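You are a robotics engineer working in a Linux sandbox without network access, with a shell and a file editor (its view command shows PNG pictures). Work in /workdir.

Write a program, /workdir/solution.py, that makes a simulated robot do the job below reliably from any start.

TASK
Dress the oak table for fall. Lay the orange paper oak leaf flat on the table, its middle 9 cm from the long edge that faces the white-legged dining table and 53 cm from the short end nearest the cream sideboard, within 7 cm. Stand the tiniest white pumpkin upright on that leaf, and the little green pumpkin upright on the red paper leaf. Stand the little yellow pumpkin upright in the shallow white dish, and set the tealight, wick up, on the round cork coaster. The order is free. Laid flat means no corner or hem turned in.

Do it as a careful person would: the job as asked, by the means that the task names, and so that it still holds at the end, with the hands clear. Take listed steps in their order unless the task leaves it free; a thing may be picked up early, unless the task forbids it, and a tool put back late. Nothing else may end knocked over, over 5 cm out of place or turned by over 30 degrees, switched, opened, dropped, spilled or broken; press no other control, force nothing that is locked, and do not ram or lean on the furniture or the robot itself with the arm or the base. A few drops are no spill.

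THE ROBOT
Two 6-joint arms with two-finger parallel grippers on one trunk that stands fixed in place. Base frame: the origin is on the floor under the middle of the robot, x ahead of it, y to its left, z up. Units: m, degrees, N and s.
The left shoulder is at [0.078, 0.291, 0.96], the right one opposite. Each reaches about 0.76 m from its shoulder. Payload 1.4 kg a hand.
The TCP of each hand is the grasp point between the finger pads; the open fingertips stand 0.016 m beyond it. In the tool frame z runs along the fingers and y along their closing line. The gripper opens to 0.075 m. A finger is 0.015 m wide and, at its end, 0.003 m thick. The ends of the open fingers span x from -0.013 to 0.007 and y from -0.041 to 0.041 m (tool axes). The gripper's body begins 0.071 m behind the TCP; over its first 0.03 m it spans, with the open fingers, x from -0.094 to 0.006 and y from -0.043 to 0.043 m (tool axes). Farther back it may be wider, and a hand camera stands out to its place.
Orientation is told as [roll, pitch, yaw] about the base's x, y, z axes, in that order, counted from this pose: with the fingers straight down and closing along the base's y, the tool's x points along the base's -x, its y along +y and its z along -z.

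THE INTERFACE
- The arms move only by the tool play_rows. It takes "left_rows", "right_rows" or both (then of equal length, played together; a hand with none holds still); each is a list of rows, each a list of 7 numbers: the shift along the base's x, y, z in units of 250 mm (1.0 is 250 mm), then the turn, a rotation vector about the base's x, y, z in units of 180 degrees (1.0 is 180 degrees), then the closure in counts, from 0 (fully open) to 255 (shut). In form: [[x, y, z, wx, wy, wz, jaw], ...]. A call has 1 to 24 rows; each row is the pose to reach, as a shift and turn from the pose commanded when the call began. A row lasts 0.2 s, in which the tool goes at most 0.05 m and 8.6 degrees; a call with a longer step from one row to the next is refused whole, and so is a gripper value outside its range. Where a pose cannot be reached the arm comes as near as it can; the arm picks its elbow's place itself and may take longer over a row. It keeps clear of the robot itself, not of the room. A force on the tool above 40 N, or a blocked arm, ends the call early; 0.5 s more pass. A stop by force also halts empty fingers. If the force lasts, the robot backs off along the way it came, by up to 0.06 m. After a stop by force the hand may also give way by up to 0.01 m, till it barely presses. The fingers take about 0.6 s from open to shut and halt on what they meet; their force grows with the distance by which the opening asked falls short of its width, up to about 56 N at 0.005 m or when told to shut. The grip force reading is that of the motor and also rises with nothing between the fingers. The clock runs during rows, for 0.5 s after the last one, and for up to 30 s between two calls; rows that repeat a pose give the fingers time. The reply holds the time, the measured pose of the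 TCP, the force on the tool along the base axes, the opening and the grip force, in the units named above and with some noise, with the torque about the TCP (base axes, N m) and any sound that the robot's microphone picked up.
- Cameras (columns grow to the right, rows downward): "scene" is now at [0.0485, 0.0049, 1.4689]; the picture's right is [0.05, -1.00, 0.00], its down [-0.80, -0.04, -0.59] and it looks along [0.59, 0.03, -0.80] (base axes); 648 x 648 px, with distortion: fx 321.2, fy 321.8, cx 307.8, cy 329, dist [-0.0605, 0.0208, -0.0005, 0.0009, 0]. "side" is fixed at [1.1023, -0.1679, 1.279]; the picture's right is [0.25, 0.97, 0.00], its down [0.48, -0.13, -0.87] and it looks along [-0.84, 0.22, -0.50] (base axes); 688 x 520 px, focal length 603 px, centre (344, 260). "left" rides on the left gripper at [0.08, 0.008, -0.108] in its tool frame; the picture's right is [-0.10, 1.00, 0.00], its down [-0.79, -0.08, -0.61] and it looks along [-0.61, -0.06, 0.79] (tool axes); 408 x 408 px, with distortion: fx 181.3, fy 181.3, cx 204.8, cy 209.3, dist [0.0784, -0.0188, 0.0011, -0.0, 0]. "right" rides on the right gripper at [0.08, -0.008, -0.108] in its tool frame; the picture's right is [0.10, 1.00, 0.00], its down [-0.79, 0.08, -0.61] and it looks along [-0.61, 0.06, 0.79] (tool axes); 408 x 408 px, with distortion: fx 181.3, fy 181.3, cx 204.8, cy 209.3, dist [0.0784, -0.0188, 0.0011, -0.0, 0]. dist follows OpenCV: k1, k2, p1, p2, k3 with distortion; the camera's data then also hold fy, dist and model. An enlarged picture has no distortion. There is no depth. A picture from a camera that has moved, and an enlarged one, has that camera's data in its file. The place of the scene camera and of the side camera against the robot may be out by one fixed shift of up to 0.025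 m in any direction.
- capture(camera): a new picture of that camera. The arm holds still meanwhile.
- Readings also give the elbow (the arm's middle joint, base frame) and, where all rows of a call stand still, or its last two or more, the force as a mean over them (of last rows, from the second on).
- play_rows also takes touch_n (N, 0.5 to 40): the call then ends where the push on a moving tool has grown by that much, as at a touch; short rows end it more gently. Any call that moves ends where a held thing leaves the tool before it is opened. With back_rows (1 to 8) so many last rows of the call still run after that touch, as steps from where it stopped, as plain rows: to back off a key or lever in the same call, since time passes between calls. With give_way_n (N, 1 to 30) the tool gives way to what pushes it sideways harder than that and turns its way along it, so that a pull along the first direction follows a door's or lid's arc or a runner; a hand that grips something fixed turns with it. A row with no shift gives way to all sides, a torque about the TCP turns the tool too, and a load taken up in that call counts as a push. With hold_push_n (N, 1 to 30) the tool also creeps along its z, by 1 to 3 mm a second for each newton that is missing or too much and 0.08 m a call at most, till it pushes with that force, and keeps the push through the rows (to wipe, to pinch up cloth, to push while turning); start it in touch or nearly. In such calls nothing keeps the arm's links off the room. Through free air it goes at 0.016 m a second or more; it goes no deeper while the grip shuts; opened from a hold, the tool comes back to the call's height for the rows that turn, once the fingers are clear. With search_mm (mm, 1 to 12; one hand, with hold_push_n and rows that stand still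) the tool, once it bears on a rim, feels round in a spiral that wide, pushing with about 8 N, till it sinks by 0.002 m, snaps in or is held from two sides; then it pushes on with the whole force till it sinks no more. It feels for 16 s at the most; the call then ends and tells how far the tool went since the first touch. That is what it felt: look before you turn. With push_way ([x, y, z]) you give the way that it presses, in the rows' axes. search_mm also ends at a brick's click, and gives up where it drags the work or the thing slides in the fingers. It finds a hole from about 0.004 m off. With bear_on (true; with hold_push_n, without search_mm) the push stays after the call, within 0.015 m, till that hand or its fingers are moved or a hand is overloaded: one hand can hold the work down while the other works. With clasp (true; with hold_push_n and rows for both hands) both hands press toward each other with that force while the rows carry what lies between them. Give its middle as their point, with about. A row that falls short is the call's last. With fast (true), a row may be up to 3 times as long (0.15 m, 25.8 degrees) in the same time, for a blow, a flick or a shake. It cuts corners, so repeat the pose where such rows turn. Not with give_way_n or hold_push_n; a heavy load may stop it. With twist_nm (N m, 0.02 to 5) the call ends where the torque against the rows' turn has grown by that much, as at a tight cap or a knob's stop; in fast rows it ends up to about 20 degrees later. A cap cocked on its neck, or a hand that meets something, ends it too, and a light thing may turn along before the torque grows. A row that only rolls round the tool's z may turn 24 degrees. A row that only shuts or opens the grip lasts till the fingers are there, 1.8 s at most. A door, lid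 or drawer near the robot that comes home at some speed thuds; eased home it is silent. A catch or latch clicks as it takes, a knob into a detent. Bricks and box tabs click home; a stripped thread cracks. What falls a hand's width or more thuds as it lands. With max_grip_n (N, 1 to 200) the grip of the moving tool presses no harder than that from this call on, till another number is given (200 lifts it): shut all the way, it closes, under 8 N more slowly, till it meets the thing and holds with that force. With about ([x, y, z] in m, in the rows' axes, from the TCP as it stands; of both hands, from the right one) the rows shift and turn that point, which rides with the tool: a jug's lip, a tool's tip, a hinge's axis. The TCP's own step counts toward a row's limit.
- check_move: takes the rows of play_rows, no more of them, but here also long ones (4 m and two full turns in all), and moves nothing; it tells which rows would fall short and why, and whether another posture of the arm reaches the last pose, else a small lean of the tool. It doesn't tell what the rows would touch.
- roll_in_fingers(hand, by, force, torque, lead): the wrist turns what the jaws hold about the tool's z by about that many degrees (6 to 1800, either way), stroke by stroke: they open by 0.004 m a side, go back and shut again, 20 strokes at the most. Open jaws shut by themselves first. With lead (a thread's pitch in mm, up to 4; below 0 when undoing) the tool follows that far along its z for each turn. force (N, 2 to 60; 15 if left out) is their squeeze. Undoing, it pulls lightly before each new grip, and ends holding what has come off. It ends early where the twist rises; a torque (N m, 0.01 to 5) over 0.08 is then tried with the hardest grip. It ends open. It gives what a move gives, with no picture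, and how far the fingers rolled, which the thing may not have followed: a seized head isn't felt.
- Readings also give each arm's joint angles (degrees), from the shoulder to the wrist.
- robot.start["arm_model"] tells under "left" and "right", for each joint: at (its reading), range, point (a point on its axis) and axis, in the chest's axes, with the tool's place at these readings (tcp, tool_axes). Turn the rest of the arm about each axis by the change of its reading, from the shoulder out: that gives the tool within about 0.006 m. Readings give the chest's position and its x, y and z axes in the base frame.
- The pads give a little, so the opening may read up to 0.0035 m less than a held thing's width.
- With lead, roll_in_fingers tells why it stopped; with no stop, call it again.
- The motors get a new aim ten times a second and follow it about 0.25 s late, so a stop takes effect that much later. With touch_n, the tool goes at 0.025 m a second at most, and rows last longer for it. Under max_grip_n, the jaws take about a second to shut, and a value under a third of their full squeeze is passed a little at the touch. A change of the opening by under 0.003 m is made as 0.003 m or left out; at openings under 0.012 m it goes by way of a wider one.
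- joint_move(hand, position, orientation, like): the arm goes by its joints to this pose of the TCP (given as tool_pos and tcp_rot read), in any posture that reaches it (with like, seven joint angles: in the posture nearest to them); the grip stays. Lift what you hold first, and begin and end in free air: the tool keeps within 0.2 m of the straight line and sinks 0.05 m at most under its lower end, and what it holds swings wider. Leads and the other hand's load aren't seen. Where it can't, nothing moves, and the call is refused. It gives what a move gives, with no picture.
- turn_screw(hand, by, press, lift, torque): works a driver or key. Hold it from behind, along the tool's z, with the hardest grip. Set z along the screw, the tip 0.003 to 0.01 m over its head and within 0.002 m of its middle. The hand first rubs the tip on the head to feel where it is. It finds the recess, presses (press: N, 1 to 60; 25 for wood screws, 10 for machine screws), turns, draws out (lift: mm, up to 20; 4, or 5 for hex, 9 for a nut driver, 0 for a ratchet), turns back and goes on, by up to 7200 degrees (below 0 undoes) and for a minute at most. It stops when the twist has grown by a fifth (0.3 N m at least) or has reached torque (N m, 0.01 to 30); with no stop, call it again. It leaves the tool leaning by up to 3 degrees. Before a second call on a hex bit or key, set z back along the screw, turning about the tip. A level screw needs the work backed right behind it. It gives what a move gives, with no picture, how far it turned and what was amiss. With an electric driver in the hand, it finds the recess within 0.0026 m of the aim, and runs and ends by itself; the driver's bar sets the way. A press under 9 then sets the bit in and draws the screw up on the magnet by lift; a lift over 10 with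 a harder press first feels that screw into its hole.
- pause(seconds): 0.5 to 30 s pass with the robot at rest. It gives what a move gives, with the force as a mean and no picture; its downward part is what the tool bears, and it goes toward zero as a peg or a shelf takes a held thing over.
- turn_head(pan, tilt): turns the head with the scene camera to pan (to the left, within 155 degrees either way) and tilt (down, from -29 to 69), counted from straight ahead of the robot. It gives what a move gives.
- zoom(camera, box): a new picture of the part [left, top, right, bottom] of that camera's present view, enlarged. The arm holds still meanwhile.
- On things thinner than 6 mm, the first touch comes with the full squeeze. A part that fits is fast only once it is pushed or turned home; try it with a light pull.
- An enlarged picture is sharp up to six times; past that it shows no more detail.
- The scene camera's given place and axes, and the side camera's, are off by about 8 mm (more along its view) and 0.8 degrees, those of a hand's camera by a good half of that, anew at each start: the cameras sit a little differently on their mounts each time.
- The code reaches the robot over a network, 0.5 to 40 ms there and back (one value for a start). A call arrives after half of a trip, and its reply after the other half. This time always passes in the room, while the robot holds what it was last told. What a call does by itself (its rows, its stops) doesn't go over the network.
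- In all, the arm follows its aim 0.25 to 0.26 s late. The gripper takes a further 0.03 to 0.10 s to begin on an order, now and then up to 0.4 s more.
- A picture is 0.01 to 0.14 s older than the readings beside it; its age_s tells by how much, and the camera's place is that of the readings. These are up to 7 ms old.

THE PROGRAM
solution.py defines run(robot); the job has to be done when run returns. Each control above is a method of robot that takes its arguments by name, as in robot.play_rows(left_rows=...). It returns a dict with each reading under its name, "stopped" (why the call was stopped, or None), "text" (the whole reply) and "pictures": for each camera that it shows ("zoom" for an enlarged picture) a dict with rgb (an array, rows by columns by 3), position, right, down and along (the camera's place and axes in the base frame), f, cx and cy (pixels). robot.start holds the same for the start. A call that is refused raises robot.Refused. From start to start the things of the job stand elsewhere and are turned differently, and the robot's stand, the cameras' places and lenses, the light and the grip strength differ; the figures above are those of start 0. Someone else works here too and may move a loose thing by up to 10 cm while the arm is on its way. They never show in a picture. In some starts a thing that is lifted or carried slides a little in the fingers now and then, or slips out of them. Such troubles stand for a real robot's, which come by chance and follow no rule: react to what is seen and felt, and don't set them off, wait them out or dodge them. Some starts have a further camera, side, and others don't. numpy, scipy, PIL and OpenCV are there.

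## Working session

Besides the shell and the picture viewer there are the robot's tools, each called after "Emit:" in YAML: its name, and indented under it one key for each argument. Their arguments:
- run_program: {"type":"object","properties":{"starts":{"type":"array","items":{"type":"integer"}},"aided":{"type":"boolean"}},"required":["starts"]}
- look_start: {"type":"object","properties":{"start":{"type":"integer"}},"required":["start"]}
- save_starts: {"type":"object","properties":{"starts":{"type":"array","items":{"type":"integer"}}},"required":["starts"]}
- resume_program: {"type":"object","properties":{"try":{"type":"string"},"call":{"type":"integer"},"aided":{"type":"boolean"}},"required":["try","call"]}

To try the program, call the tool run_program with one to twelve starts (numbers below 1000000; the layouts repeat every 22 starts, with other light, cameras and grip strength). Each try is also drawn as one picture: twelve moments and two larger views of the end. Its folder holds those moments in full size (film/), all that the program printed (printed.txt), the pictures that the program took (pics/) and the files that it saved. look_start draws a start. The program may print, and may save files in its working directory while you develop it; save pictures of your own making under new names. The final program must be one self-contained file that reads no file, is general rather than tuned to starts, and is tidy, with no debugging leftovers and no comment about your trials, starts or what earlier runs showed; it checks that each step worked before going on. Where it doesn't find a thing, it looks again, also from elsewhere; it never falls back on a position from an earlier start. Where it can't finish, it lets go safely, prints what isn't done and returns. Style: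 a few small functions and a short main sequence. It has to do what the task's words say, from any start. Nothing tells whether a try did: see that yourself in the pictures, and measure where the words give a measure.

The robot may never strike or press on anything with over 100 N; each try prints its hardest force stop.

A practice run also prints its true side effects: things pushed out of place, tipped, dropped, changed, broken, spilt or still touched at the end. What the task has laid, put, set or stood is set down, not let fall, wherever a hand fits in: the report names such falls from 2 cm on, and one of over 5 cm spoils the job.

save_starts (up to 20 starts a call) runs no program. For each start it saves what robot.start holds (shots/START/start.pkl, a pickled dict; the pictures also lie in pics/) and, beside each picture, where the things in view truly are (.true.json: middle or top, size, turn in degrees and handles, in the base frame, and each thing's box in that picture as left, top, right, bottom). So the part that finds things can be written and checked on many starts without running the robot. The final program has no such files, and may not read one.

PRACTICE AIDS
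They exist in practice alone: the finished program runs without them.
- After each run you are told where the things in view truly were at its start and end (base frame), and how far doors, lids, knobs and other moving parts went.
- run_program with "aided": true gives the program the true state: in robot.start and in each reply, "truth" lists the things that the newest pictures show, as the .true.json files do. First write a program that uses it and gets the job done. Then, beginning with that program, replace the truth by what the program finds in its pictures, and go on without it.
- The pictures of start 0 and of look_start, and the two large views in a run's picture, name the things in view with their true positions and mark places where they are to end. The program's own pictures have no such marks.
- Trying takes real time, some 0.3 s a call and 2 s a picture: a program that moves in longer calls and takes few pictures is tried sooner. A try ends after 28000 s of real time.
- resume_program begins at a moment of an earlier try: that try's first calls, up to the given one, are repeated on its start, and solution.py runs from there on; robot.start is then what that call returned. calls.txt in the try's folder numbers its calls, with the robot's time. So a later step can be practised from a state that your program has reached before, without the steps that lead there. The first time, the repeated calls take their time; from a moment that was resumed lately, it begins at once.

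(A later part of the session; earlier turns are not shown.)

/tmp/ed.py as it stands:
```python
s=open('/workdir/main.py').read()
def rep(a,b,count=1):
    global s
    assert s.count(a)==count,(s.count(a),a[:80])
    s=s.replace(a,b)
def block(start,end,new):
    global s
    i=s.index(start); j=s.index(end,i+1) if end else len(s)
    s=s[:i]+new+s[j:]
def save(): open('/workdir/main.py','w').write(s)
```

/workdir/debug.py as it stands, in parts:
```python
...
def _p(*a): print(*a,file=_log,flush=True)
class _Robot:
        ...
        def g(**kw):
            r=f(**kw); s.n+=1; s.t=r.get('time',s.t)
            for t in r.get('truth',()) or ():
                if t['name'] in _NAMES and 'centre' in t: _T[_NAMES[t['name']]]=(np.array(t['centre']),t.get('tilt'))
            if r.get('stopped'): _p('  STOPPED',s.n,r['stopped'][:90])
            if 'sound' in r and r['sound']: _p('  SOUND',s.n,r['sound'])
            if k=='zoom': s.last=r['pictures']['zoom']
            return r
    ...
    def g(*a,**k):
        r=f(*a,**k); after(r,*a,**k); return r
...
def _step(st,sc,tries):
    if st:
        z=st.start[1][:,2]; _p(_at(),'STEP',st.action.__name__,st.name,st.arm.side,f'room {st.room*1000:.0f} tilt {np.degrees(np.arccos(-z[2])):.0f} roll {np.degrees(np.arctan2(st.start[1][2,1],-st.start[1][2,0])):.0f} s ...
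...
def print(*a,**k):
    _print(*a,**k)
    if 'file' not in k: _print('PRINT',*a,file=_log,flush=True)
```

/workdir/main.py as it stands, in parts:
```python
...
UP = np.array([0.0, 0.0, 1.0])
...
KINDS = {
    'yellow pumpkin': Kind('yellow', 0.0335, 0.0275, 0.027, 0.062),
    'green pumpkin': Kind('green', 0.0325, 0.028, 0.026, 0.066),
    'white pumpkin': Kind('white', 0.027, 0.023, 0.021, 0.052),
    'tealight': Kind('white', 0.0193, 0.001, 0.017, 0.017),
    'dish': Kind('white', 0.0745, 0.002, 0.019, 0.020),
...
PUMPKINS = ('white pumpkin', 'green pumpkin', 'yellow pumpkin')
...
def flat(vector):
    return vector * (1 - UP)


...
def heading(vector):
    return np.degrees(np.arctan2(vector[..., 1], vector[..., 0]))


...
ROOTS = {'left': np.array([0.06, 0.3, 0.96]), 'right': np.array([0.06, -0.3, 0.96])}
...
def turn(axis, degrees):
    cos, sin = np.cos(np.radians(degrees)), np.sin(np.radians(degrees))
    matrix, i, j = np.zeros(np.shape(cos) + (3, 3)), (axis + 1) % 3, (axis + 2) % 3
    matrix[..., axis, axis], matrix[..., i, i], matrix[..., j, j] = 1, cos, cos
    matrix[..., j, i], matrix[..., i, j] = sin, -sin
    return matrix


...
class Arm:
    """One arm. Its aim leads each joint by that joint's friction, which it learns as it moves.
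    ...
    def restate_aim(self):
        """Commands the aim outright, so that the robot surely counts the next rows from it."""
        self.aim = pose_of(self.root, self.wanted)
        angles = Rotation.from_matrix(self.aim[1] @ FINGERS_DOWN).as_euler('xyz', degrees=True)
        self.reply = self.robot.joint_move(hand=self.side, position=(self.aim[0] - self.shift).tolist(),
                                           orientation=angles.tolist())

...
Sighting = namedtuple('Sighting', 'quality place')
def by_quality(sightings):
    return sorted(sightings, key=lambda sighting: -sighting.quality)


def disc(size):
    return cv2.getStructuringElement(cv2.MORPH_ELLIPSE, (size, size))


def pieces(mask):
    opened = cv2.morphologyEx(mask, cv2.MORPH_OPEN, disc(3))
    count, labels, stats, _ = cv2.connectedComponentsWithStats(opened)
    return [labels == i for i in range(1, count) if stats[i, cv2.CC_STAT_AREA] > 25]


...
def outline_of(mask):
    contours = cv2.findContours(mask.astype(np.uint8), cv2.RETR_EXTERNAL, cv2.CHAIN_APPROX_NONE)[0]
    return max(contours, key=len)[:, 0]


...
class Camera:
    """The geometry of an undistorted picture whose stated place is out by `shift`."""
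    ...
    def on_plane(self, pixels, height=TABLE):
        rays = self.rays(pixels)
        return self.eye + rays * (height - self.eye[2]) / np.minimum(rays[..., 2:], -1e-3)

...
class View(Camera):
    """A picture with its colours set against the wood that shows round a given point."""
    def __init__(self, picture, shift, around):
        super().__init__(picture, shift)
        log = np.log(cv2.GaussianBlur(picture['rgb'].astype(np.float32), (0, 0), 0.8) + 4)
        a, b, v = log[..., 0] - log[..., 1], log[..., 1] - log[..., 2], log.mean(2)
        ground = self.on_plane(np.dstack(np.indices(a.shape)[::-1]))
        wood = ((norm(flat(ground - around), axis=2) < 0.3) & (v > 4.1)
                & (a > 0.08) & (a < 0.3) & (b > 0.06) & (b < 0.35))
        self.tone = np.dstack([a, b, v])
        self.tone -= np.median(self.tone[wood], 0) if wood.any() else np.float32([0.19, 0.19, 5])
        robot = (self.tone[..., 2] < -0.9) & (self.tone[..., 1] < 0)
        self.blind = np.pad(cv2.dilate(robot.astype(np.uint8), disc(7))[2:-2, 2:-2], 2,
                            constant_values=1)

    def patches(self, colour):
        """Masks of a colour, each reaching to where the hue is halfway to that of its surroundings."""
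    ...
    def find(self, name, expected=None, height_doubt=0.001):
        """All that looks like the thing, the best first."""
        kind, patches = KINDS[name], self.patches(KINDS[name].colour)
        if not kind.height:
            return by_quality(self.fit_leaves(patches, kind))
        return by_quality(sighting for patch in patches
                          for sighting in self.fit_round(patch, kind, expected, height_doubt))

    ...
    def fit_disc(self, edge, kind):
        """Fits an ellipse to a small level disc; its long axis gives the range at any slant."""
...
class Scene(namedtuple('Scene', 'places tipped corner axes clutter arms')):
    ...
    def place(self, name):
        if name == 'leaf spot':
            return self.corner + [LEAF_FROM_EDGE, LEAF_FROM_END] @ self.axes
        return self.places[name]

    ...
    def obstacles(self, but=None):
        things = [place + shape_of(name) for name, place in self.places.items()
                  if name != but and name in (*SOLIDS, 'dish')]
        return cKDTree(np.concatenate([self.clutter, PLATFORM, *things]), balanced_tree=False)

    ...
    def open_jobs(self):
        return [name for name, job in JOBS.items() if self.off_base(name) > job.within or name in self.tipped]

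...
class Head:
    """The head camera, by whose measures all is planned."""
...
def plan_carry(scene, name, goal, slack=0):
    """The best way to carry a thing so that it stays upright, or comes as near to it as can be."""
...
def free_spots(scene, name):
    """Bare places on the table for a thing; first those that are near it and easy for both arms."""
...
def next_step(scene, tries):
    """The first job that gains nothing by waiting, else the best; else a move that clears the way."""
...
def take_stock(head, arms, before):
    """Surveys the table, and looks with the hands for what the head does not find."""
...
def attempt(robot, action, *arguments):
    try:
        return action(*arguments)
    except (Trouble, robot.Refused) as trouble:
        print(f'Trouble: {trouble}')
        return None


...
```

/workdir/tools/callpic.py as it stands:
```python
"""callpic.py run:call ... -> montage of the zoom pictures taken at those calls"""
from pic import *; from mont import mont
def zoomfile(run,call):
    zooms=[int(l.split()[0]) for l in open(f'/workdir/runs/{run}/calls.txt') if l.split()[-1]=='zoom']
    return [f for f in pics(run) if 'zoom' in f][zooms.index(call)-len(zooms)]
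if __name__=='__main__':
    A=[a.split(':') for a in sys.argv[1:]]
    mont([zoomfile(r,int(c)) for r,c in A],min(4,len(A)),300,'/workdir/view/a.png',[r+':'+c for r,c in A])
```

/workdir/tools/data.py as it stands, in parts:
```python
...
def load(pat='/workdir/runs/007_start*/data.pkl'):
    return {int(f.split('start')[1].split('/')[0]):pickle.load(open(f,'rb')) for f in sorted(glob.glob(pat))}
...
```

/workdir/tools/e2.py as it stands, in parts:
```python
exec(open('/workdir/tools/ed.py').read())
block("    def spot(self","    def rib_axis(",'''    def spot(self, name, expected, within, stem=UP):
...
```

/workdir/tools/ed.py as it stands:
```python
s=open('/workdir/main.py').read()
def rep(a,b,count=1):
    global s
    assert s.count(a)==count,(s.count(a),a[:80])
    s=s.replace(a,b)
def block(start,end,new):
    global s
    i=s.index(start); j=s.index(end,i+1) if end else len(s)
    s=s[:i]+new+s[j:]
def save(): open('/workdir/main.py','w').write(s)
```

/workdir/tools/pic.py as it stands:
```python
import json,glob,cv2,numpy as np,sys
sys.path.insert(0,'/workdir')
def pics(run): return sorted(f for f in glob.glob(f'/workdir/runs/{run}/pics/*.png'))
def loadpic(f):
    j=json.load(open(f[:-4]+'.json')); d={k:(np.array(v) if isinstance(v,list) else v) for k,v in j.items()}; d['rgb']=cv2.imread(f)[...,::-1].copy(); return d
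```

```bash
cd /workdir; sed -n '/^\[78 125s\]   spot/,/^\[100 /p' runs/044_start138/log.txt | sed -E "s/array//g; s/fr \[.*//; s/dq \[[^]]*\]//" | cut -c1-170 | grep -v stem | head -24; echo; sed -n '/^\[189 300s\]   spot/,/^\[212 /p' runs/044_start135/log.txt | sed -E "s/array//g; s/fr \[.*//; s/dq \[[^]]*\]//" | cut -c1-170 | grep -v stem| head -18; ls runs/044_start92/pics | sed -n '1,200p' | grep -E "^0(7[3-9])" ; cat tools/t32.py
```

```text
[78 125s]   spot tealight (([-2.1, -1.9,  0.3]), 'dz 0.5', 'vs true', ([-3., -5.]))
[79 127s]    move z 803.5 err [ 1.   0.2 -1.2]  F [-6.3, 6.5, 0.5] w 60.2
[80 127s]    touch z 801.5 err [ 2.1  0.5 -0.2]  F [3.2, -3.6, 0.8] w 60.2
[81 128s]    touch z 798.8 err [1.2 1.1 0.1]  F [1.4, -0.8, 1.5] w 60.2
[82 129s]    touch z 797.4 err [1.3 0.5 1.7]  F [-0.2, 1.2, 2.2] w 60.2
[83 130s]    touch z 795.5 err [0.8 0.9 2.8]  F [-3.3, 2.9, 4.1] w 60.2
[84 130s]    touch z 796.9 err [ 2.3 -0.3  7.2]  F [-2.1, 3.1, 2.8] w 60.2
[84 130s]   felt True z 796.9
[85 131s]    move z 808.1 err [ 3.9 -1.9  9.2]  F [3.8, -3.8, 0.2] w 60.2
[87 136s]   fingers 0 w 0.3 0.1 
[89 139s]   fingers 0.075 w 74.9 0.0 
[90 141s]    move z 897.4 err [ 0.4 -0.7 -2.5]  F [0.0, -0.6, -1.8] w 74.9
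PRINT Trouble: the fingers missed the tealight
[92 151s]    move z 1060.8 err [-0.5 -1.7 -0.3]  F [1.3, -1.3, -2.4] w 74.9

[189 300s]   spot tealight (([0.7, 0.1, 0.2]), 'dz 1.0', 'vs true', ([-19.,  19.]))
[190 303s]    move z 804.3 err [-0.1  0.6 -0.4]  F [-12.6, 6.6, 1.9] w 60.0
[191 304s]    touch z 802.1 err [-0.8 -1.6  0.4]  F [0.2, 0.2, 3.1] w 60.0
[192 305s]    touch z 799.8 err [-0.7  0.1  1.1]  F [0.1, -0.1, 1.9] w 60.0
[193 305s]    touch z 799.4 err [ 0.2 -1.2  3.7]  F [-1.7, 1.0, 4.5] w 60.0
[194 306s]    touch z 799.1 err [ 1.8 -1.5  6.4]  F [-10.5, 4.4, 3.9] w 60.0
[194 306s]   felt True z 799.1
[195 307s]    move z 801.1 err [1.1 0.  0. ]  F [1.0, -1.0, -1.7] w 60.0
[197 310s]   fingers 0 w 38.8 13.3 
  STOPPED 198 stopped in row 5 (left hand): the held thing left the tool; the commanded pose is now the 
PRINT Trouble: the left arm stopped in row 5 (left hand): the held thing left the tool; the commanded pose is now the measured one
[200 315s]   fingers 0.075 w 75.0 0.0 
[204 333s]    move z 1060.0 err [ 1.   1.  -0.2]  F [1.7, -1.3, -2.3] w 75.0
073_zoom.json
073_zoom.png
074_zoom.json
074_zoom.png
from callpic import *
run=sys.argv[1]
fs=[zoomfile(run,int(c)) for c in sys.argv[2:]]
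ims=[cv2.resize(cv2.imread(f),(420,420)) for f in fs]
cv2.imwrite('/workdir/view/a.png',np.vstack([np.hstack(ims[i:i+3]) for i in range(0,len(ims),3)]))
```

```bash
cd /workdir; cat > tools/t44.py <<'E'
import glob,re,numpy as np
rows=[]
for f in sorted(glob.glob('/workdir/runs/0[34][0-9]_*/log.txt')):
    L=[l.replace('array','') for l in open(f).read().split('\n')]; st=''
    for i,l in enumerate(L):
        if 'STEP' in l: st=l
        if 'felt' in l and 'carry tealight' in st and i+2<len(L) and 'fingers 0 w' in L[i+2]:
            e=re.search(r'z ([\d.]+) err \[([^\]]*)\]',L[i+1]); err=[float(x) for x in e[2].split()]
            z0=float(re.search(r'from \[[^\]]* ([\d.]+) ?\]',st)[1])
            nxt=' '.join(L[i+3:i+9])
            rows.append((err[2],f.split('/')[3],l.split()[3],round(float(l.split()[-1])-z0,1),round(float(e[1])-z0,1),err,L[i+2].split()[5],'SLIP' if 'left the tool' in nxt else 'MISS' if 'missed' in nxt else ''))
print(len(rows),np.percentile([r[0] for r in rows],[0,10,50,90,100]))
for r in sorted(rows,key=lambda r:-r[4])[:14]+[r for r in rows if r[-1]]: print(r)
print('felt',np.percentile([r[3] for r in rows],[0,10,50,90,100]),'closed at',np.percentile([r[4] for r in rows],[0,10,50,90,100]))
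E
python3 tools/t44.py; cd tools; python3 t32.py 044_start92 75 78 96 2>&1 | tail -1; cat callpic.py
```

```text
34 [-1.8  -1.47 -0.5   1.33  9.2 ]
(9.2, '044_start138', 'True', 1.1, 12.3, [3.9, -1.9, 9.2], '0.3', 'MISS')
(0.1, '038_start73', 'True', 8.6, 10.7, [0.1, 0.3, 0.1], '36.9', '')
(-0.3, '038_start47', 'True', 6.8, 8.5, [-0.4, -0.9, -0.3], '37.5', '')
(-1.2, '044_start135', 'True', 7.6, 8.4, [2.1, -0.6, -1.2], '37.8', '')
(2.4, '038_start47', 'True', 2.4, 6.8, [0.4, -1.4, 2.4], '37.7', '')
(0.0, '044_start135', 'True', 3.5, 5.5, [1.1, 0.0, 0.0], '38.8', 'SLIP')
(1.7, '038_start62', 'True', 1.6, 5.3, [-1.0, 0.4, 1.7], '37.1', '')
(0.3, '044_start103', 'True', 1.8, 4.1, [-1.0, -0.3, 0.3], '37.5', '')
(0.7, '044_start135', 'True', 0.7, 3.4, [-0.2, -1.3, 0.7], '37.2', 'SLIP')
(-0.4, '038_start7', 'True', 1.7, 3.3, [-0.7, 0.1, -0.4], '37.4', 'SLIP')
(-0.6, '038_start15', 'True', 1.5, 2.9, [0.1, -0.5, -0.6], '37.7', '')
(-0.1, '038_start72', 'True', 1.0, 2.9, [0.2, 0.1, -0.1], '37.2', '')
(0.0, '044_start116', 'True', 0.7, 2.7, [-0.7, -0.2, 0.0], '37.2', '')
(-0.1, '044_start135', 'True', 0.8, 2.7, [0.7, -0.0, -0.1], '37.0', '')
(-0.4, '038_start7', 'True', 1.7, 3.3, [-0.7, 0.1, -0.4], '37.4', 'SLIP')
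(-1.0, '038_start7', 'False', -12.7, -11.7, [-2.2, 0.2, -1.0], '0.0', 'MISS')
(-1.5, '038_start7', 'False', -12.3, -11.8, [-0.8, 1.0, -1.5], '0.0', 'MISS')
(-1.2, '038_start7', 'False', -13.2, -12.4, [-0.9, 1.0, -1.2], '0.0', 'MISS')
(-1.0, '038_start7', 'False', -12.9, -11.9, [-0.6, 0.9, -1.0], '0.0', 'MISS')
(0.0, '044_start135', 'True', 3.5, 5.5, [1.1, 0.0, 0.0], '38.8', 'SLIP')
(0.7, '044_start135', 'True', 0.7, 3.4, [-0.2, -1.3, 0.7], '37.2', 'SLIP')
(9.2, '044_start138', 'True', 1.1, 12.3, [3.9, -1.9, 9.2], '0.3', 'MISS')
felt [-13.2   -9.45   0.75   3.17   8.6 ] closed at [-12.4   -8.79   2.5    7.92  12.3 ]
"""callpic.py run:call ... -> montage of the zoom pictures taken at those calls"""
from pic import *; from mont import mont
def zoomfile(run,call):
    zooms=[int(l.split()[0]) for l in open(f'/workdir/runs/{run}/calls.txt') if l.split()[-1]=='zoom']
    return [f for f in pics(run) if 'zoom' in f][zooms.index(call)-len(zooms)]
if __name__=='__main__':
    A=[a.split(':') for a in sys.argv[1:]]
    mont([zoomfile(r,int(c)) for r,c in A],min(4,len(A)),300,'/workdir/view/a.png',[r+':'+c for r,c in A])
```

View /workdir/view/a.png

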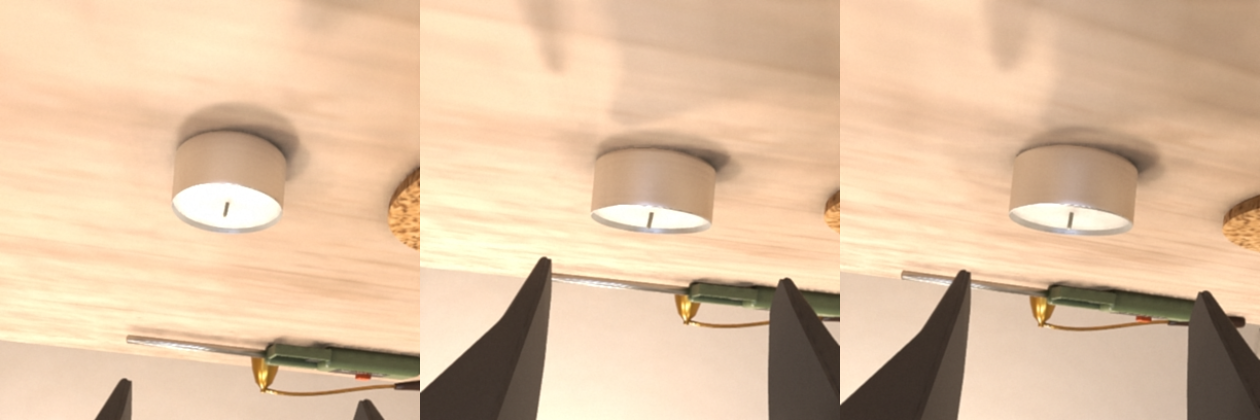

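```bash
cd /workdir/tools; cat pic.py | head -20; cat > t45.py <<'E'
import sys,re,glob; sys.path.insert(0,'/workdir')
import main as M, numpy as np, cv2, json
from callpic import *
np.set_printoptions(precision=1,suppress=True)
def pic_of(f):
    d=json.load(open(f[:-4]+'.json')); d=d.get('camera',d) if isinstance(d.get('camera'),dict) else d
    d['rgb']=cv2.imread(f)[...,::-1]; return d
D=[]
for d in sorted(glob.glob('/workdir/runs/03[8]_*')+glob.glob('/workdir/runs/04[134]_*')):
    run=d.split('/')[-1]
    for l in open(d+'/log.txt'):
        if m:=re.match(r'\[(\d+) \d+s\]   spot tealight (None)?',l):
            try: p=pic_of(zoomfile(run,int(m[1])))
            except Exception as e: continue
            c=M.Camera(p); v=M.View(p,0,c.on_plane(np.array([204.,204])))
            P=v.patches('white'); K=M.KINDS['tealight']
            def best(P): 
                r=M.by_quality(v.fit_disc(e,K) for e in map(v.open_edge,P) if len(e)>40); r=[x for x in r if np.linalg.norm(x.place-c.eye)<.25]
                return r[0] if r else M.Sighting(0,np.zeros(3))
            a=best(P); b=best(M.pieces(cv2.morphologyEx(sum(P,np.zeros(v.blind.shape,np.uint8)),cv2.MORPH_CLOSE,M.disc(11))))
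            D.append((b.quality-a.quality,run,m[1],m[2] or '',round(a.quality,2),round(b.quality,2),(b.place-a.place)*1000))
print(len(D),'mean q',np.mean([d[4] for d in D]),np.mean([d[5] for d in D]))
for d in D:
    if d[3] or abs(d[0])>.12 or np.linalg.norm(d[-1])>2: print(*d[1:])
E
OMP_NUM_THREADS=1 python3 t45.py
```

```text
import json,glob,cv2,numpy as np,sys
sys.path.insert(0,'/workdir')
def pics(run): return sorted(f for f in glob.glob(f'/workdir/runs/{run}/pics/*.png'))
def loadpic(f):
    j=json.load(open(f[:-4]+'.json')); d={k:(np.array(v) if isinstance(v,list) else v) for k,v in j.items()}; d['rgb']=cv2.imread(f)[...,::-1].copy(); return d
131 mean q 0.8003053435114504 0.8065648854961832
038_start46 60 None 0.99 0.99 [0. 0. 0.]
038_start7 105 None 0.63 0.58 [-7.5  1.4  1.4]
038_start7 272 None 0.18 0.22 [-0.1  9.6  3.6]
038_start7 297 None 0 0 [0. 0. 0.]
038_start7 318 None 0.13 0.13 [-0.   1.   0.3]
038_start7 321 None -3.61 -3.11 [ -6.  -20.   -6.7]
038_start7 362 None 0.16 -0.46 [ 50.5  74.  -28. ]
038_start7 365 None 0.08 -0.01 [ 126.9   28.1 -177.8]
038_start7 560 None -2.17 -2.17 [0.9 9.5 0.2]
038_start7 563 None 0.32 0 [-203.1  471.8 -805. ]
038_start7 603 None 0.08 0.08 [ 8.1  8.2 42.9]
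038_start7 606 None -0.28 -0.22 [-0.2 -0.9 -2.8]
038_start73 60 None 0.95 0.95 [-126.1  -42.9  -30.3]
044_start138 60 None 0.66 0.66 [0. 0. 0.]
044_start138 107 None -0.88 0.64 [-60.5  93.   57.8]
044_start92 60 None 0.44 0.44 [0. 0. 0.]
044_start92 78 None 0.5 0.28 [-42.2   0.2 -78.5]
```

```bash
cd /workdir/tools; cat > t46.py <<'E'
import sys; sys.path.insert(0,'/workdir')
import main as M, numpy as np, cv2
from callpic import *
ims=[]
for run,call in (('044_start92',78),('044_start138',107),('044_start92',96)):
    p=loadpic(zoomfile(run,call)); c=M.Camera(p); v=M.View(p,0,c.on_plane(np.array([204.,204]))); im=p['rgb'][...,::-1].copy(); print(im.shape,p['f'])
    for P in v.patches('white'):
        e=M.outline_of(P); im[e[:,1],e[:,0]]=(0,0,255)
    h=im.shape[0]; ims.append(cv2.resize(im[int(.3*h):int(.7*h),int(.3*h):int(.8*h)],(450,360),interpolation=cv2.INTER_NEAREST))
cv2.imwrite('/workdir/view/a.png',np.hstack(ims))
E
python3 t46.py
```

```text
(408, 408, 3) 520.8
(408, 408, 3) 520.8
(408, 408, 3) 520.3
```

View /workdir/view/a.png

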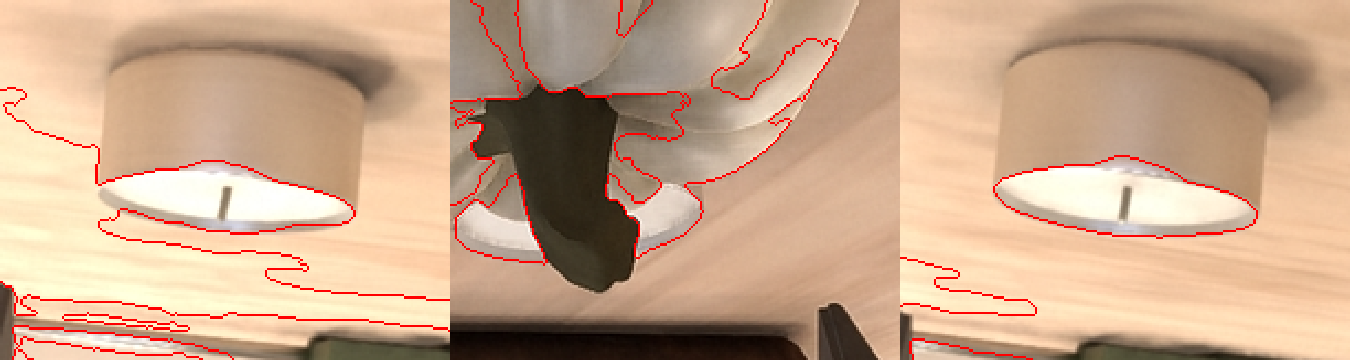

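```bash
cd /workdir; python3 - <<'E'
exec(open('/workdir/tools/ed.py').read())
rep("""        ground = self.on_plane(np.dstack(np.indices(a.shape)[::-1]))
""","""        overexposed = log[..., 0] > np.log(254)
        a = np.where(overexposed, np.maximum(a, np.minimum(b, 0.19)), a)
        ground = self.on_plane(np.dstack(np.indices(a.shape)[::-1]))
""")
save()
E
cd tools; cat > t47.py <<'E'
import sys,re,glob; sys.path.insert(0,'/workdir')
import main as N, old9 as O, numpy as np, cv2
from callpic import *
import multiprocessing as mp
np.set_printoptions(precision=1,suppress=True)
def one(d):
    run=d.split('/')[-1]; D=[]; seen_head=0
    for l in open(d+'/log.txt'):
        if m:=re.match(r'\[(\d+) \d+s\]   spot (tealight|\w+ pumpkin|dish|coaster)',l):
            try: p=loadpic(zoomfile(run,int(m[1])))
            except Exception: continue
            sat=(p['rgb'][...,0]>=250).mean()
            if sat<.002: continue
            R=[]
            for M in (O,N):
                c=M.Camera(p); v=M.View(p,0,c.on_plane(np.array([204.,204]))); K=M.KINDS[m[2]]
                r=M.by_quality(v.fit_disc(e,K) for e in map(v.open_edge,v.patches('white')) if len(e)>40) if m[2]=='tealight' else v.find(m[2],height_doubt=.02)
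                r=[x for x in r if np.linalg.norm(x.place-c.eye)<.35]; R.append(r[0] if r else M.Sighting(0,np.zeros(3)))
            D.append((run,m[1],m[2],round(sat,2),round(R[0].quality,2),round(R[1].quality,2),(R[1].place-R[0].place)*1000))
    for f in pics(run):
        if 'zoom' not in f: continue
        p=loadpic(f)
        if p['position'][2]>1.3 and 440<p['f']<540 and seen_head<40:
            seen_head+=1; sat=(p['rgb'][...,0]>=250).mean()
            if seen_head%4!=3 or sat<.0005: continue
            V=[M.View(p,0,M.turn(2,M.heading(p['along']))@[.55,0,.78]) for M in (O,N)]
            for n in N.KINDS:
                R=[(v.find(n)+[N.Sighting(0,np.zeros(3))])[0] for v in V]
                D.append((run,'head',n,round(sat,2),round(R[0].quality,2),round(R[1].quality,2),(R[1].place-R[0].place)*1000))
    return D
if __name__=='__main__':
    with mp.Pool(2) as P: D=sum(P.map(one,sorted(glob.glob('/workdir/runs/038_*')+glob.glob('/workdir/runs/04[134]_*'))),[])
    print(len(D),'mean q',np.mean([d[4] for d in D]),np.mean([d[5] for d in D]))
    for d in D:
        if max(d[4:6])>.45 and (abs(d[4]-d[5])>.09 or np.linalg.norm(d[-1])>2.5): print(*d)
E
OMP_NUM_THREADS=1 timeout 560 python3 t47.py | head -40
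```

```text
639 mean q 0.9285758998435055 0.928732394366197
038_start20 57 tealight 0.03 0.91 0.92 [ 62.5 -33.5  52.4]
038_start7 head tealight 0.0 0.54 0.46 [-35.8 580.1  -0.1]
044_start114 149 white pumpkin 0.05 0.67 0.62 [-102.   115.6    5.9]
044_start92 78 tealight 0.49 0.79 0.97 [-137.3   -2.6    1.9]
044_start92 184 white pumpkin 0.34 0.92 0.92 [ 3.4  2.2 -2.2]
```

```bash
cd /workdir; cat > exp_right.py <<'E'

def run(robot):
    robot=_R[0]=_Robot(robot)
    head, arms = Head(robot), [Arm(robot, side) for side in ROOTS]
    for arm in arms: attempt(robot, arm.check_camera)
    attempt(robot, align, head, arms)
    k=int(abs(robot.start['right_tool_pos'][0]*1e4)+abs(robot.start['left_tool_pos'][0]*1e4)); rng=np.random.default_rng(k)
    n,m=rng.permutation(PUMPKINS)[:2]; n,m=str(n),str(m); seen={}
    scene=take_stock(head,arms,seen)
    for _ in range(40):
        stem=turn(2,rng.uniform(0,360))@turn(1,90)@UP
        step=plan_carry(scene._replace(tipped={n:stem}),n,rng.permutation(free_spots(scene,n)[:25])[0])
        if step and step.room>.008 and (step.end[1]@step.start[1].T@stem)[2]>.97: break
    _p('SETUP tip',n); _step(step,scene,0); attempt(robot,carry,scene,step,1); attempt(robot,step.arm.park)
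    scene=take_stock(head,arms,seen)
    spots=scene.corner+np.mgrid[.07:.6:.01,.07:.7:.01].reshape(2,-1).T@scene.axes
    reach=np.min([norm(flat(spots-r),axis=1) for r in ROOTS.values()],0)
    spots=rng.permutation(spots[(reach>.722)&(reach<.74)&(scene.obstacles(but=m).query(spots)[0]>.06)&(norm(flat(spots-scene.place('coaster')),axis=1)>.11)])
    import builtins; g=globals(); old=g['grasp_of']; g['grasp_of']=lambda name,d: old(name,.745)
    step=next(filter(None,(plan_carry(scene,m,s) for s in spots[:25])),None); g['grasp_of']=old
    if step: _p('SETUP far',m); _step(step,scene,0); attempt(robot,carry,scene,step,1); attempt(robot,step.arm.park)
    _p('SETUP done'); tries=Counter({'tealight':99})
    while (scene := attempt(robot, take_stock, head, arms, seen)) and (step := next_step(scene, tries)):
        tries[step.name] += 1
        attempt(robot, step.action, scene, step, tries[step.name])
        attempt(robot, step.arm.park)
    print(scene.open_jobs())
E
cat main.py debug.py exp_right.py > solution.py; python3 -m py_compile solution.py
```

```text
(no output)
```

Emit:
run_program:
  starts: [0,1,2,5,6,8]
  aided: true

```text
start 0: the program ran to its end; ended at 367 s after 227 calls; force stops 0; side effects: none; picture: runs/045_start0/film.png
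truly, at the start (base frame, m): paper oak leaf middle [0.424, -0.299, 0.78], its own corners [[0.509, -0.343, 0.78], [0.404, -0.233, 0.78], [0.36, -0.301, 0.78], [0.448, -0.361, 0.78]], 100% lying open; table edge near the pumpkin candle top [0.42, -0.12, 0.78], turned 180.0 degrees; tiny white pumpkin middle [0.453, 0.013, 0.806], turned -94.0 degrees; tealight middle [0.683, -0.103, 0.788], turned -140.0 degrees; coaster top [0.66, 0.05, 0.786], turned 180.0 degrees; little green pumpkin middle [0.675, 0.156, 0.813], turned 115.0 degrees; red paper leaf middle [0.615, 0.29, 0.78], its own corners [[0.708, 0.31, 0.78], [0.556, 0.325, 0.78], [0.568, 0.246, 0.78], [0.672, 0.256, 0.78]], 100% lying open; little yellow pumpkin middle [0.447, 0.357, 0.811], turned 5.0 degrees; candle dish top [0.43, 0.17, 0.786], turned 180.0 degrees; white candle dish middle [0.43, 0.17, 0.79], turned 180.0 degrees; coaster middle [0.66, 0.05, 0.783], turned 180.0 degrees
truly, at the end (base frame, m): paper oak leaf middle [0.43, -0.13, 0.78], its own corners [[0.513, -0.174, 0.78], [0.41, -0.064, 0.78], [0.366, -0.131, 0.78], [0.453, -0.192, 0.78]], 100% lying open; table edge near the pumpkin candle top [0.42, -0.12, 0.78], turned 180.0 degrees; tiny white pumpkin middle [0.429, -0.134, 0.806], turned 129.0 degrees; tealight middle [0.683, -0.103, 0.788], turned -140.0 degrees; coaster top [0.66, 0.05, 0.786], turned 180.0 degrees; little green pumpkin middle [0.619, 0.289, 0.813], turned 137.0 degrees; red paper leaf middle [0.617, 0.29, 0.78], its own corners [[0.71, 0.31, 0.78], [0.558, 0.324, 0.78], [0.571, 0.245, 0.78], [0.674, 0.256, 0.78]], 100% lying open; little yellow pumpkin middle [0.429, 0.17, 0.817], turned -32.0 degrees; candle dish top [0.43, 0.17, 0.786], turned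 180.0 degrees
Trouble: the green pumpkin is not where it was thought to be
['tealight']

start 1: the program ran to its end; ended at 361 s after 221 calls; force stops 0; side effects: none; picture: runs/045_start1/film.png
truly, at the start (base frame, m): paper oak leaf middle [0.374, -0.299, 0.78], its own corners [[0.459, -0.343, 0.78], [0.354, -0.233, 0.78], [0.31, -0.301, 0.78], [0.398, -0.361, 0.78]], 100% lying open; table edge near the pumpkin candle top [0.37, -0.12, 0.78], turned 180.0 degrees; tiny white pumpkin middle [0.43, 0.045, 0.806], turned 81.0 degrees; tealight middle [0.451, -0.039, 0.788], turned -91.0 degrees; coaster top [0.61, 0.05, 0.786], turned 180.0 degrees; little green pumpkin middle [0.526, 0.158, 0.813], turned -32.0 degrees; red paper leaf middle [0.565, 0.29, 0.78], its own corners [[0.658, 0.31, 0.78], [0.506, 0.325, 0.78], [0.518, 0.246, 0.78], [0.622, 0.256, 0.78]], 100% lying open; little yellow pumpkin middle [0.377, 0.367, 0.811], turned -40.0 degrees; candle dish top [0.38, 0.17, 0.786], turned 180.0 degrees; white candle dish middle [0.38, 0.17, 0.79], turned 180.0 degrees; coaster middle [0.61, 0.05, 0.783], turned 180.0 degrees; brown carved bookend middle [0.554, -0.328, 0.878], turned 180.0 degrees
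truly, at the end (base frame, m): paper oak leaf middle [0.381, -0.129, 0.78], its own corners [[0.465, -0.173, 0.78], [0.361, -0.063, 0.78], [0.317, -0.131, 0.78], [0.404, -0.191, 0.78]], 100% lying open; table edge near the pumpkin candle top [0.37, -0.12, 0.78], turned 180.0 degrees; tiny white pumpkin middle [0.384, -0.118, 0.806], turned 61.0 degrees; tealight middle [0.451, -0.039, 0.788], turned -91.0 degrees; coaster top [0.61, 0.05, 0.786], turned 180.0 degrees; little green pumpkin middle [0.566, 0.287, 0.813], turned -8.0 degrees; red paper leaf middle [0.566, 0.29, 0.78], its own corners [[0.659, 0.31, 0.78], [0.507, 0.325, 0.78], [0.519, 0.246, 0.78], [0.622, 0.256, 0.78]], 100% lying open; little yellow pumpkin middle [0.376, 0.167, 0.817], turned -7.0 degrees; candle dish top [0.38, 0.17, 0.786], turned 180.0 degrees
Trouble: the white pumpkin is not where it was thought to be
['tealight']

start 2: the program ran to its end; ended at 404 s after 242 calls; force stops 0; side effects: none; picture: runs/045_start2/film.png
truly, at the start (base frame, m): paper oak leaf middle [0.424, -0.299, 0.78], its own corners [[0.509, -0.343, 0.78], [0.404, -0.233, 0.78], [0.36, -0.301, 0.78], [0.448, -0.361, 0.78]], 100% lying open; table edge near the pumpkin candle top [0.42, -0.12, 0.78], turned 180.0 degrees; tiny white pumpkin middle [0.484, 0.018, 0.806], turned -108.0 degrees; tealight middle [0.7, -0.121, 0.788], turned 154.0 degrees; coaster top [0.66, 0.05, 0.786], turned 180.0 degrees; little green pumpkin middle [0.643, 0.174, 0.813], turned -16.0 degrees; red paper leaf middle [0.615, 0.29, 0.78], its own corners [[0.708, 0.31, 0.78], [0.556, 0.325, 0.78], [0.568, 0.246, 0.78], [0.672, 0.256, 0.78]], 100% lying open; little yellow pumpkin middle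 [0.386, 0.342, 0.811], turned 65.0 degrees; candle dish top [0.43, 0.17, 0.786], turned 180.0 degrees; white candle dish middle [0.43, 0.17, 0.79], turned 180.0 degrees; coaster middle [0.66, 0.05, 0.783], turned 180.0 degrees
truly, at the end (base frame, m): paper oak leaf middle [0.43, -0.141, 0.78], its own corners [[0.515, -0.184, 0.78], [0.409, -0.076, 0.78], [0.366, -0.144, 0.78], [0.454, -0.203, 0.78]], 100% lying open; table edge near the pumpkin candle top [0.42, -0.12, 0.78], turned 180.0 degrees; tiny white pumpkin middle [0.433, -0.141, 0.806], turned 36.0 degrees; tealight middle [0.7, -0.121, 0.788], turned 154.0 degrees; coaster top [0.66, 0.05, 0.786], turned 180.0 degrees; little green pumpkin middle [0.625, 0.288, 0.813], turned -9.0 degrees; red paper leaf middle [0.617, 0.288, 0.78], its own corners [[0.71, 0.311, 0.78], [0.557, 0.321, 0.78], [0.572, 0.242, 0.78], [0.675, 0.256, 0.78]], 100% lying open; little yellow pumpkin middle [0.433, 0.164, 0.817], turned 40.0 degrees; candle dish top [0.43, 0.17, 0.786], turned 180.0 degrees
['tealight']

start 5: the program ran to its end; ended at 463 s after 268 calls; force stops 0; side effects: none; picture: runs/045_start5/film.png
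truly, at the start (base frame, m): paper oak leaf middle [0.424, -0.349, 0.78], its own corners [[0.509, -0.393, 0.78], [0.404, -0.283, 0.78], [0.36, -0.351, 0.78], [0.448, -0.411, 0.78]], 100% lying open; table edge near the pumpkin candle top [0.42, -0.17, 0.78], turned 180.0 degrees; tiny white pumpkin middle [0.519, -0.008, 0.806], turned 72.0 degrees; tealight middle [0.503, -0.146, 0.788], turned 138.0 degrees; coaster top [0.66, 0.0, 0.786], turned 180.0 degrees; little green pumpkin middle [0.592, 0.098, 0.813], turned -95.0 degrees; red paper leaf middle [0.615, 0.24, 0.78], its own corners [[0.708, 0.26, 0.78], [0.556, 0.275, 0.78], [0.568, 0.196, 0.78], [0.672, 0.206, 0.78]], 100% lying open; little yellow pumpkin middle [0.495, 0.259, 0.811], turned 87.0 degrees; candle dish top [0.43, 0.12, 0.786], turned 180.0 degrees; white candle dish middle [0.43, 0.12, 0.79], turned 180.0 degrees; brown carved bookend middle [0.604, -0.378, 0.878], turned 180.0 degrees; blue pumpkin lid middle [0.395, -0.53, 0.822], turned 144.0 degrees
truly, at the end (base frame, m): paper oak leaf middle [0.428, -0.211, 0.78], its own corners [[0.512, -0.256, 0.78], [0.408, -0.145, 0.78], [0.364, -0.212, 0.78], [0.451, -0.273, 0.78]], 100% lying open; table edge near the pumpkin candle top [0.42, -0.17, 0.78], turned 180.0 degrees; tiny white pumpkin middle [0.792, 0.098, 0.806], turned 69.0 degrees; tealight middle [0.503, -0.146, 0.788], turned 138.0 degrees; coaster top [0.66, 0.0, 0.786], turned 180.0 degrees; little green pumpkin middle [0.617, 0.241, 0.813], turned -21.0 degrees; red paper leaf middle [0.616, 0.24, 0.78], its own corners [[0.709, 0.259, 0.78], [0.557, 0.275, 0.78], [0.568, 0.196, 0.78], [0.672, 0.206, 0.78]], 100% lying open; little yellow pumpkin middle [0.429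, 0.114, 0.817], turned 67.0 degrees; candle dish top [0.43, 0.12, 0.786], turned 180.0 degrees
truly, parts that move: lighter gas slider slides from 0 (shut) to 12 (open) mm: 0 at the start, 0 to 0 on the way, 0 at the end; lighter trigger slides from 0 (shut) to 9 (open) mm: -0 at the start, -0 to -0 on the way, -0 at the end
Trouble: the fingers missed the white pumpkin
['tealight', 'white pumpkin']

start 6: the program ran to its end; ended at 398 s after 241 calls; force stops 0; side effects: none; picture: runs/045_start6/film.png
truly, at the start (base frame, m): paper oak leaf middle [0.424, -0.349, 0.78], its own corners [[0.509, -0.393, 0.78], [0.404, -0.283, 0.78], [0.36, -0.351, 0.78], [0.448, -0.411, 0.78]], 100% lying open; table edge near the pumpkin candle top [0.42, -0.17, 0.78], turned 180.0 degrees; tiny white pumpkin middle [0.517, -0.041, 0.806], turned 86.0 degrees; tealight middle [0.559, -0.186, 0.788], turned -23.0 degrees; coaster top [0.66, 0.0, 0.786], turned 180.0 degrees; little green pumpkin middle [0.646, 0.111, 0.813], turned 101.0 degrees; red paper leaf middle [0.615, 0.24, 0.78], its own corners [[0.708, 0.26, 0.78], [0.556, 0.275, 0.78], [0.568, 0.196, 0.78], [0.672, 0.206, 0.78]], 100% lying open; little yellow pumpkin middle [0.453, 0.255, 0.811], turned 86.0 degrees; candle dish top [0.43, 0.12, 0.786], turned 180.0 degrees; white candle dish middle [0.43, 0.12, 0.79], turned 180.0 degrees; blue pumpkin lid middle [0.395, -0.53, 0.822], turned 144.0 degrees; brown carved bookend middle [0.604, -0.378, 0.878], turned 180.0 degrees
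truly, at the end (base frame, m): paper oak leaf middle [0.438, -0.188, 0.78], its own corners [[0.522, -0.233, 0.78], [0.418, -0.123, 0.78], [0.374, -0.19, 0.78], [0.461, -0.251, 0.78]], 100% lying open; table edge near the pumpkin candle top [0.42, -0.17, 0.78], turned 180.0 degrees; tiny white pumpkin middle [0.434, -0.19, 0.806], turned -135.0 degrees; tealight middle [0.559, -0.186, 0.788], turned -23.0 degrees; coaster top [0.66, 0.0, 0.786], turned 180.0 degrees; little green pumpkin middle [0.626, 0.247, 0.813], turned 120.0 degrees; red paper leaf middle [0.618, 0.236, 0.78], its own corners [[0.711, 0.258, 0.78], [0.558, 0.268, 0.78], [0.573, 0.19, 0.78], [0.676, 0.204, 0.78]], 100% lying open; little yellow pumpkin middle [0.428, 0.117, 0.817], turned 27.0 degrees; candle dish top [0.43, 0.12, 0.786], turned 180.0 degrees
truly, parts that move: lighter gas slider slides from 0 (shut) to 12 (open) mm: 0 at the start, 0 to 0 on the way, 0 at the end
['tealight']

start 8: the program ran to its end; ended at 404 s after 252 calls; force stops 0; side effects: none; picture: runs/045_start8/film.png
truly, at the start (base frame, m): paper oak leaf middle [0.424, -0.349, 0.78], its own corners [[0.509, -0.393, 0.78], [0.404, -0.283, 0.78], [0.36, -0.351, 0.78], [0.448, -0.411, 0.78]], 100% lying open; table edge near the pumpkin candle top [0.42, -0.17, 0.78], turned 180.0 degrees; tiny white pumpkin middle [0.445, -0.031, 0.806], turned -7.0 degrees; tealight middle [0.606, -0.155, 0.788], turned 152.0 degrees; coaster top [0.66, 0.0, 0.786], turned 180.0 degrees; little green pumpkin middle [0.634, 0.108, 0.813], turned -171.0 degrees; red paper leaf middle [0.615, 0.24, 0.78], its own corners [[0.708, 0.26, 0.78], [0.556, 0.275, 0.78], [0.568, 0.196, 0.78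], [0.672, 0.206, 0.78]], 100% lying open; little yellow pumpkin middle [0.444, 0.281, 0.811], turned 143.0 degrees; candle dish top [0.43, 0.12, 0.786], turned 180.0 degrees; white candle dish middle [0.43, 0.12, 0.79], turned 180.0 degrees; brown carved bookend middle [0.604, -0.378, 0.878], turned 180.0 degrees; blue pumpkin lid middle [0.395, -0.53, 0.822], turned 144.0 degrees; coaster middle [0.66, 0.0, 0.783], turned 180.0 degrees
truly, at the end (base frame, m): paper oak leaf middle [0.428, -0.172, 0.78], its own corners [[0.511, -0.218, 0.78], [0.41, -0.106, 0.78], [0.364, -0.173, 0.78], [0.45, -0.235, 0.78]], 100% lying open; table edge near the pumpkin candle top [0.42, -0.17, 0.78], turned 180.0 degrees; tiny white pumpkin middle [0.425, -0.169, 0.806], turned -34.0 degrees; tealight middle [0.606, -0.155, 0.788], turned 152.0 degrees; coaster top [0.66, 0.0, 0.786], turned 180.0 degrees; little green pumpkin middle [0.619, 0.234, 0.813], turned -149.0 degrees; red paper leaf middle [0.616, 0.24, 0.78], its own corners [[0.709, 0.259, 0.78], [0.557, 0.274, 0.78], [0.569, 0.195, 0.78], [0.673, 0.206, 0.78]], 100% lying open; little yellow pumpkin middle [0.43, 0.117, 0.817], turned 9.0 degrees; candle dish top [0.43, 0.12, 0.786], turned 179.0 degrees
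truly, parts that move: lighter gas slider slides from 0 (shut) to 12 (open) mm: 0 at the start, 0 to 0 on the way, 0 at the end; lighter trigger slides from 0 (shut) to 9 (open) mm: -0 at the start, -0 to -0 on the way, -0 at the end
['tealight']
```

```bash
cd /workdir; for s in 0 1 2 5 6 8; do echo == $s; grep -E "survey|STEP|SETUP|PRINT|SOUND" runs/045_start$s/log.txt | sed -E "s/array//g; s/survey.*(tilts \{[^}]*\}).*(tipped.*)/\1 \2/; s/^\[[0-9]+ [0-9]+s\] //; s/STEP //; s/ pumpkin//; s/ to \[.*//; s/tilts \{\} tipped \{\}//; s/room/r/; s/swing/sw/" | grep -v '^$' | tr '\n' '|' | tr -s ' ' | cut -c1-900; echo; done; sed -n '/SETUP done/,$p' runs/045_start5/log.txt | grep -A22 "STEP carry white" | sed -E "s/array//g; s/fr \[.*//; s/dq \[[^]]*\]//" | cut -c1-150 | head -16
```

```text
== 0
SETUP tip white|carry white left r 16 tilt 35 roll 180 sw 70 from [425.8 26.3 804.4]|tilts {'whi': 67} tipped {'whi': 68}|SETUP far green|carry green right r 3 tilt 66 roll -45 sw 10 from [638.9 161.3 813. ]|PRINT Trouble: the green is not where it was thought to be|SETUP done|tilts {'whi': 67} tipped {'whi': 68}|carry green left r 24 tilt 40 roll 0 sw 0 from [640.3 169.4 806.7]|tilts {'whi': 67} tipped {'whi': 68}|slide oak leaf right r 24 tilt 20 roll 0 sw 0 from [ 389.9 -261.3 794. ]|tilts {'whi': 67} tipped {'whi': 68}|carry white right r 24 tilt 40 roll -15 sw -50 from [525.4 2.6 802.3]|carry yellow left r 16 tilt 20 roll 0 sw 10 from [415.6 366.3 811.8]|PRINT ['tealight']|

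== 1
SETUP tip yellow|carry yellow left r 24 tilt 52 roll -30 sw -60 from [392.2 357.5 810. ]|SETUP far white|carry white left r 23 tilt 54 roll 45 sw 41 from [443. 40.4 810.1]|PRINT Trouble: the white is not where it was thought to be|SETUP done|carry green left r 24 tilt 20 roll 0 sw 0 from [543.1 152.9 807.7]|slide oak leaf right r 24 tilt 20 roll 0 sw -0 from [ 389.2 -281.8 794. ]|carry white right r 24 tilt 20 roll 0 sw -0 from [361. -3.6 802.8]|carry yellow left r 16 tilt 20 roll 0 sw 70 from [418.8 270.6 811.4]|PRINT ['tealight']|

== 2
SETUP tip white|carry white right r 16 tilt 40 roll 180 sw 70 from [487.8 28.9 804.5]|tilts {'whi': 73} tipped {'whi': 76}|SETUP far green|carry green left r 18 tilt 60 roll 45 sw -0 from [635.8 188.3 813.9]|SETUP done|tilts {'whi': 73} tipped {'whi': 76}|carry green left r 10 tilt 62 roll 45 sw -10 from [784.6 321.8 811.1]|tilts {'whi': 73} tipped {'whi': 74}|slide oak leaf right r 24 tilt 20 roll 0 sw 0 from [ 421.2 -264.2 794. ]|tilts {'whi': 73} tipped {'whi': 76}|carry white right r 24 tilt 46 roll -15 sw -20 from [440.2 -14.5 801.6]|carry yellow left r 16 tilt 20 roll 0 sw -0 from [384.8 348.9 811.6]|PRINT ['tealight']|

== 5
SETUP tip green|carry green right r 19 tilt 52 roll 30 sw -30 from [586.5 115.3 806.2]|tilts {'gre': 78} tipped {'gre': 78}|SETUP far white|carry white left r 12 tilt 60 roll 45 sw 10 from [511.1 14.8 809.3]|SETUP done|tilts {'gre': 78} tipped {'gre': 78}|carry green left r 12 tilt 42 roll 0 sw -0 from [ 446.3 -201.5 806.4]|carry yellow left r 16 tilt 20 roll 0 sw 0 from [490.6 273.1 811.4]|slide oak leaf right r 20 tilt 5 roll 0 sw -10 from [ 420. -303.1 795.7]|slide oak leaf left r 12 tilt 30 roll 0 sw -10 from [ 419.6 -168.8 792.4]|carry white left r 7 tilt 60 roll -45 sw 10 from [767.3 130.6 807.3]|PRINT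 Trouble: the fingers missed the white|PRINT ['tealight', 'white']|

== 6
SETUP tip white|carry white right r 11 tilt 35 roll 165 sw 70 from [499.2 -64.5 804.4]|tilts {'whi': 61} tipped {'whi': 65}|SETUP far green|carry green left r 13 tilt 62 roll 45 sw -0 from [619.1 89.6 813.6]|SETUP done|tilts {'whi': 61} tipped {'whi': 65}|carry green left r 3 tilt 64 roll 45 sw -10 from [769.4 186.3 813.4]|tilts {'whi': 61} tipped {'whi': 64}|slide oak leaf right r 24 tilt 20 roll 0 sw 10 from [ 396.2 -349.6 794. ]|tilts {'whi': 61} tipped {'whi': 62}|carry white right r 24 tilt 48 roll -30 sw -20 from [418.2 -82.2 801.1]|carry yellow left r 16 tilt 20 roll 0 sw 40 from [435.3 229. 811.4]|PRINT ['tealight']|

== 8
SETUP tip white|carry white right r 11 tilt 35 roll -150 sw -70 from [445.9 -39.3 804.1]|tilts {'whi': 75} tipped {'whi': 75}|SETUP far yellow|carry yellow left r 7 tilt 60 roll 45 sw 41 from [433.2 267.6 817.4]|SETUP done|tilts {'whi': 75} tipped {'whi': 69}|carry green left r 24 tilt 35 roll 0 sw 0 from [628.4 102.9 807.1]|tilts {'whi': 75} tipped {'whi': 75}|slide oak leaf right r 24 tilt 20 roll 0 sw -0 from [ 419.8 -332.2 794. ]|tilts {'whi': 75} tipped {'whi': 75}|carry white right r 24 tilt 46 roll 15 sw 30 from [563.5 -53.5 801.9]|carry yellow left r 3 tilt 62 roll -30 sw 10 from [777.9 198.3 814.5]|PRINT ['tealight']|

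[245 412s] STEP carry white pumpkin left room 7 tilt 60 roll -45 swing 10 from [767.3 130.6 807.3] to [ 425.2 -190.1  780. ]
[247 426s]    move z 891.5 err [ 0.  -1.1  3.8]  F [4.1, -1.3, 2.4] w 74.8
[248 426s]   spot white pumpkin (([-0.5, -0.1, -8.8]), 'dz -9.5', 'vs true', ([-0., 16.]))
[249 428s]    move z 842.0 err [-0.5  0.4 -1. ]  F [-9.4, 2.2, 1.5] w 74.8
[250 428s]   spot white pumpkin (([ 5. ,  1.3, -0.2]), 'dz -0.9', 'vs true', ([ 5., 18.]))
[251 430s]    move z 831.2 err [-0.3  0.3  1.6]  F [-10.8, 2.9, 1.7] w 74.8
[252 430s]   spot white pumpkin (([ 3.3,  1.6, -0.1]), 'dz -0.8', 'vs true', ([ 4., 18.]))
[253 434s]    move z 815.1 err [ 2.6 -0.4  7.7]  F [-0.6, -0.5, 0.9] w 74.8
[255 440s]   fingers 0 w 0.3 0.1 
[257 442s]   fingers 0.075 w 74.8 0.0 
[258 447s]    move z 905.6 err [-0.2  0.6 -0.7]  F [12.2, -3.9, -1.3] w 74.8
PRINT Trouble: the fingers missed the white pumpkin
[260 458s]    move z 1073.3 err [ 1.5 -1.5 -0.3]  F [1.2, -0.2, 0.5] w 74.8
[266 462s]   stem white [  0.   0. 100.] 0
[267 462s]   stem green [-10.   4.  99.] 6
[268 462s]   stem yellow [ -3.   2. 100.] 2
```

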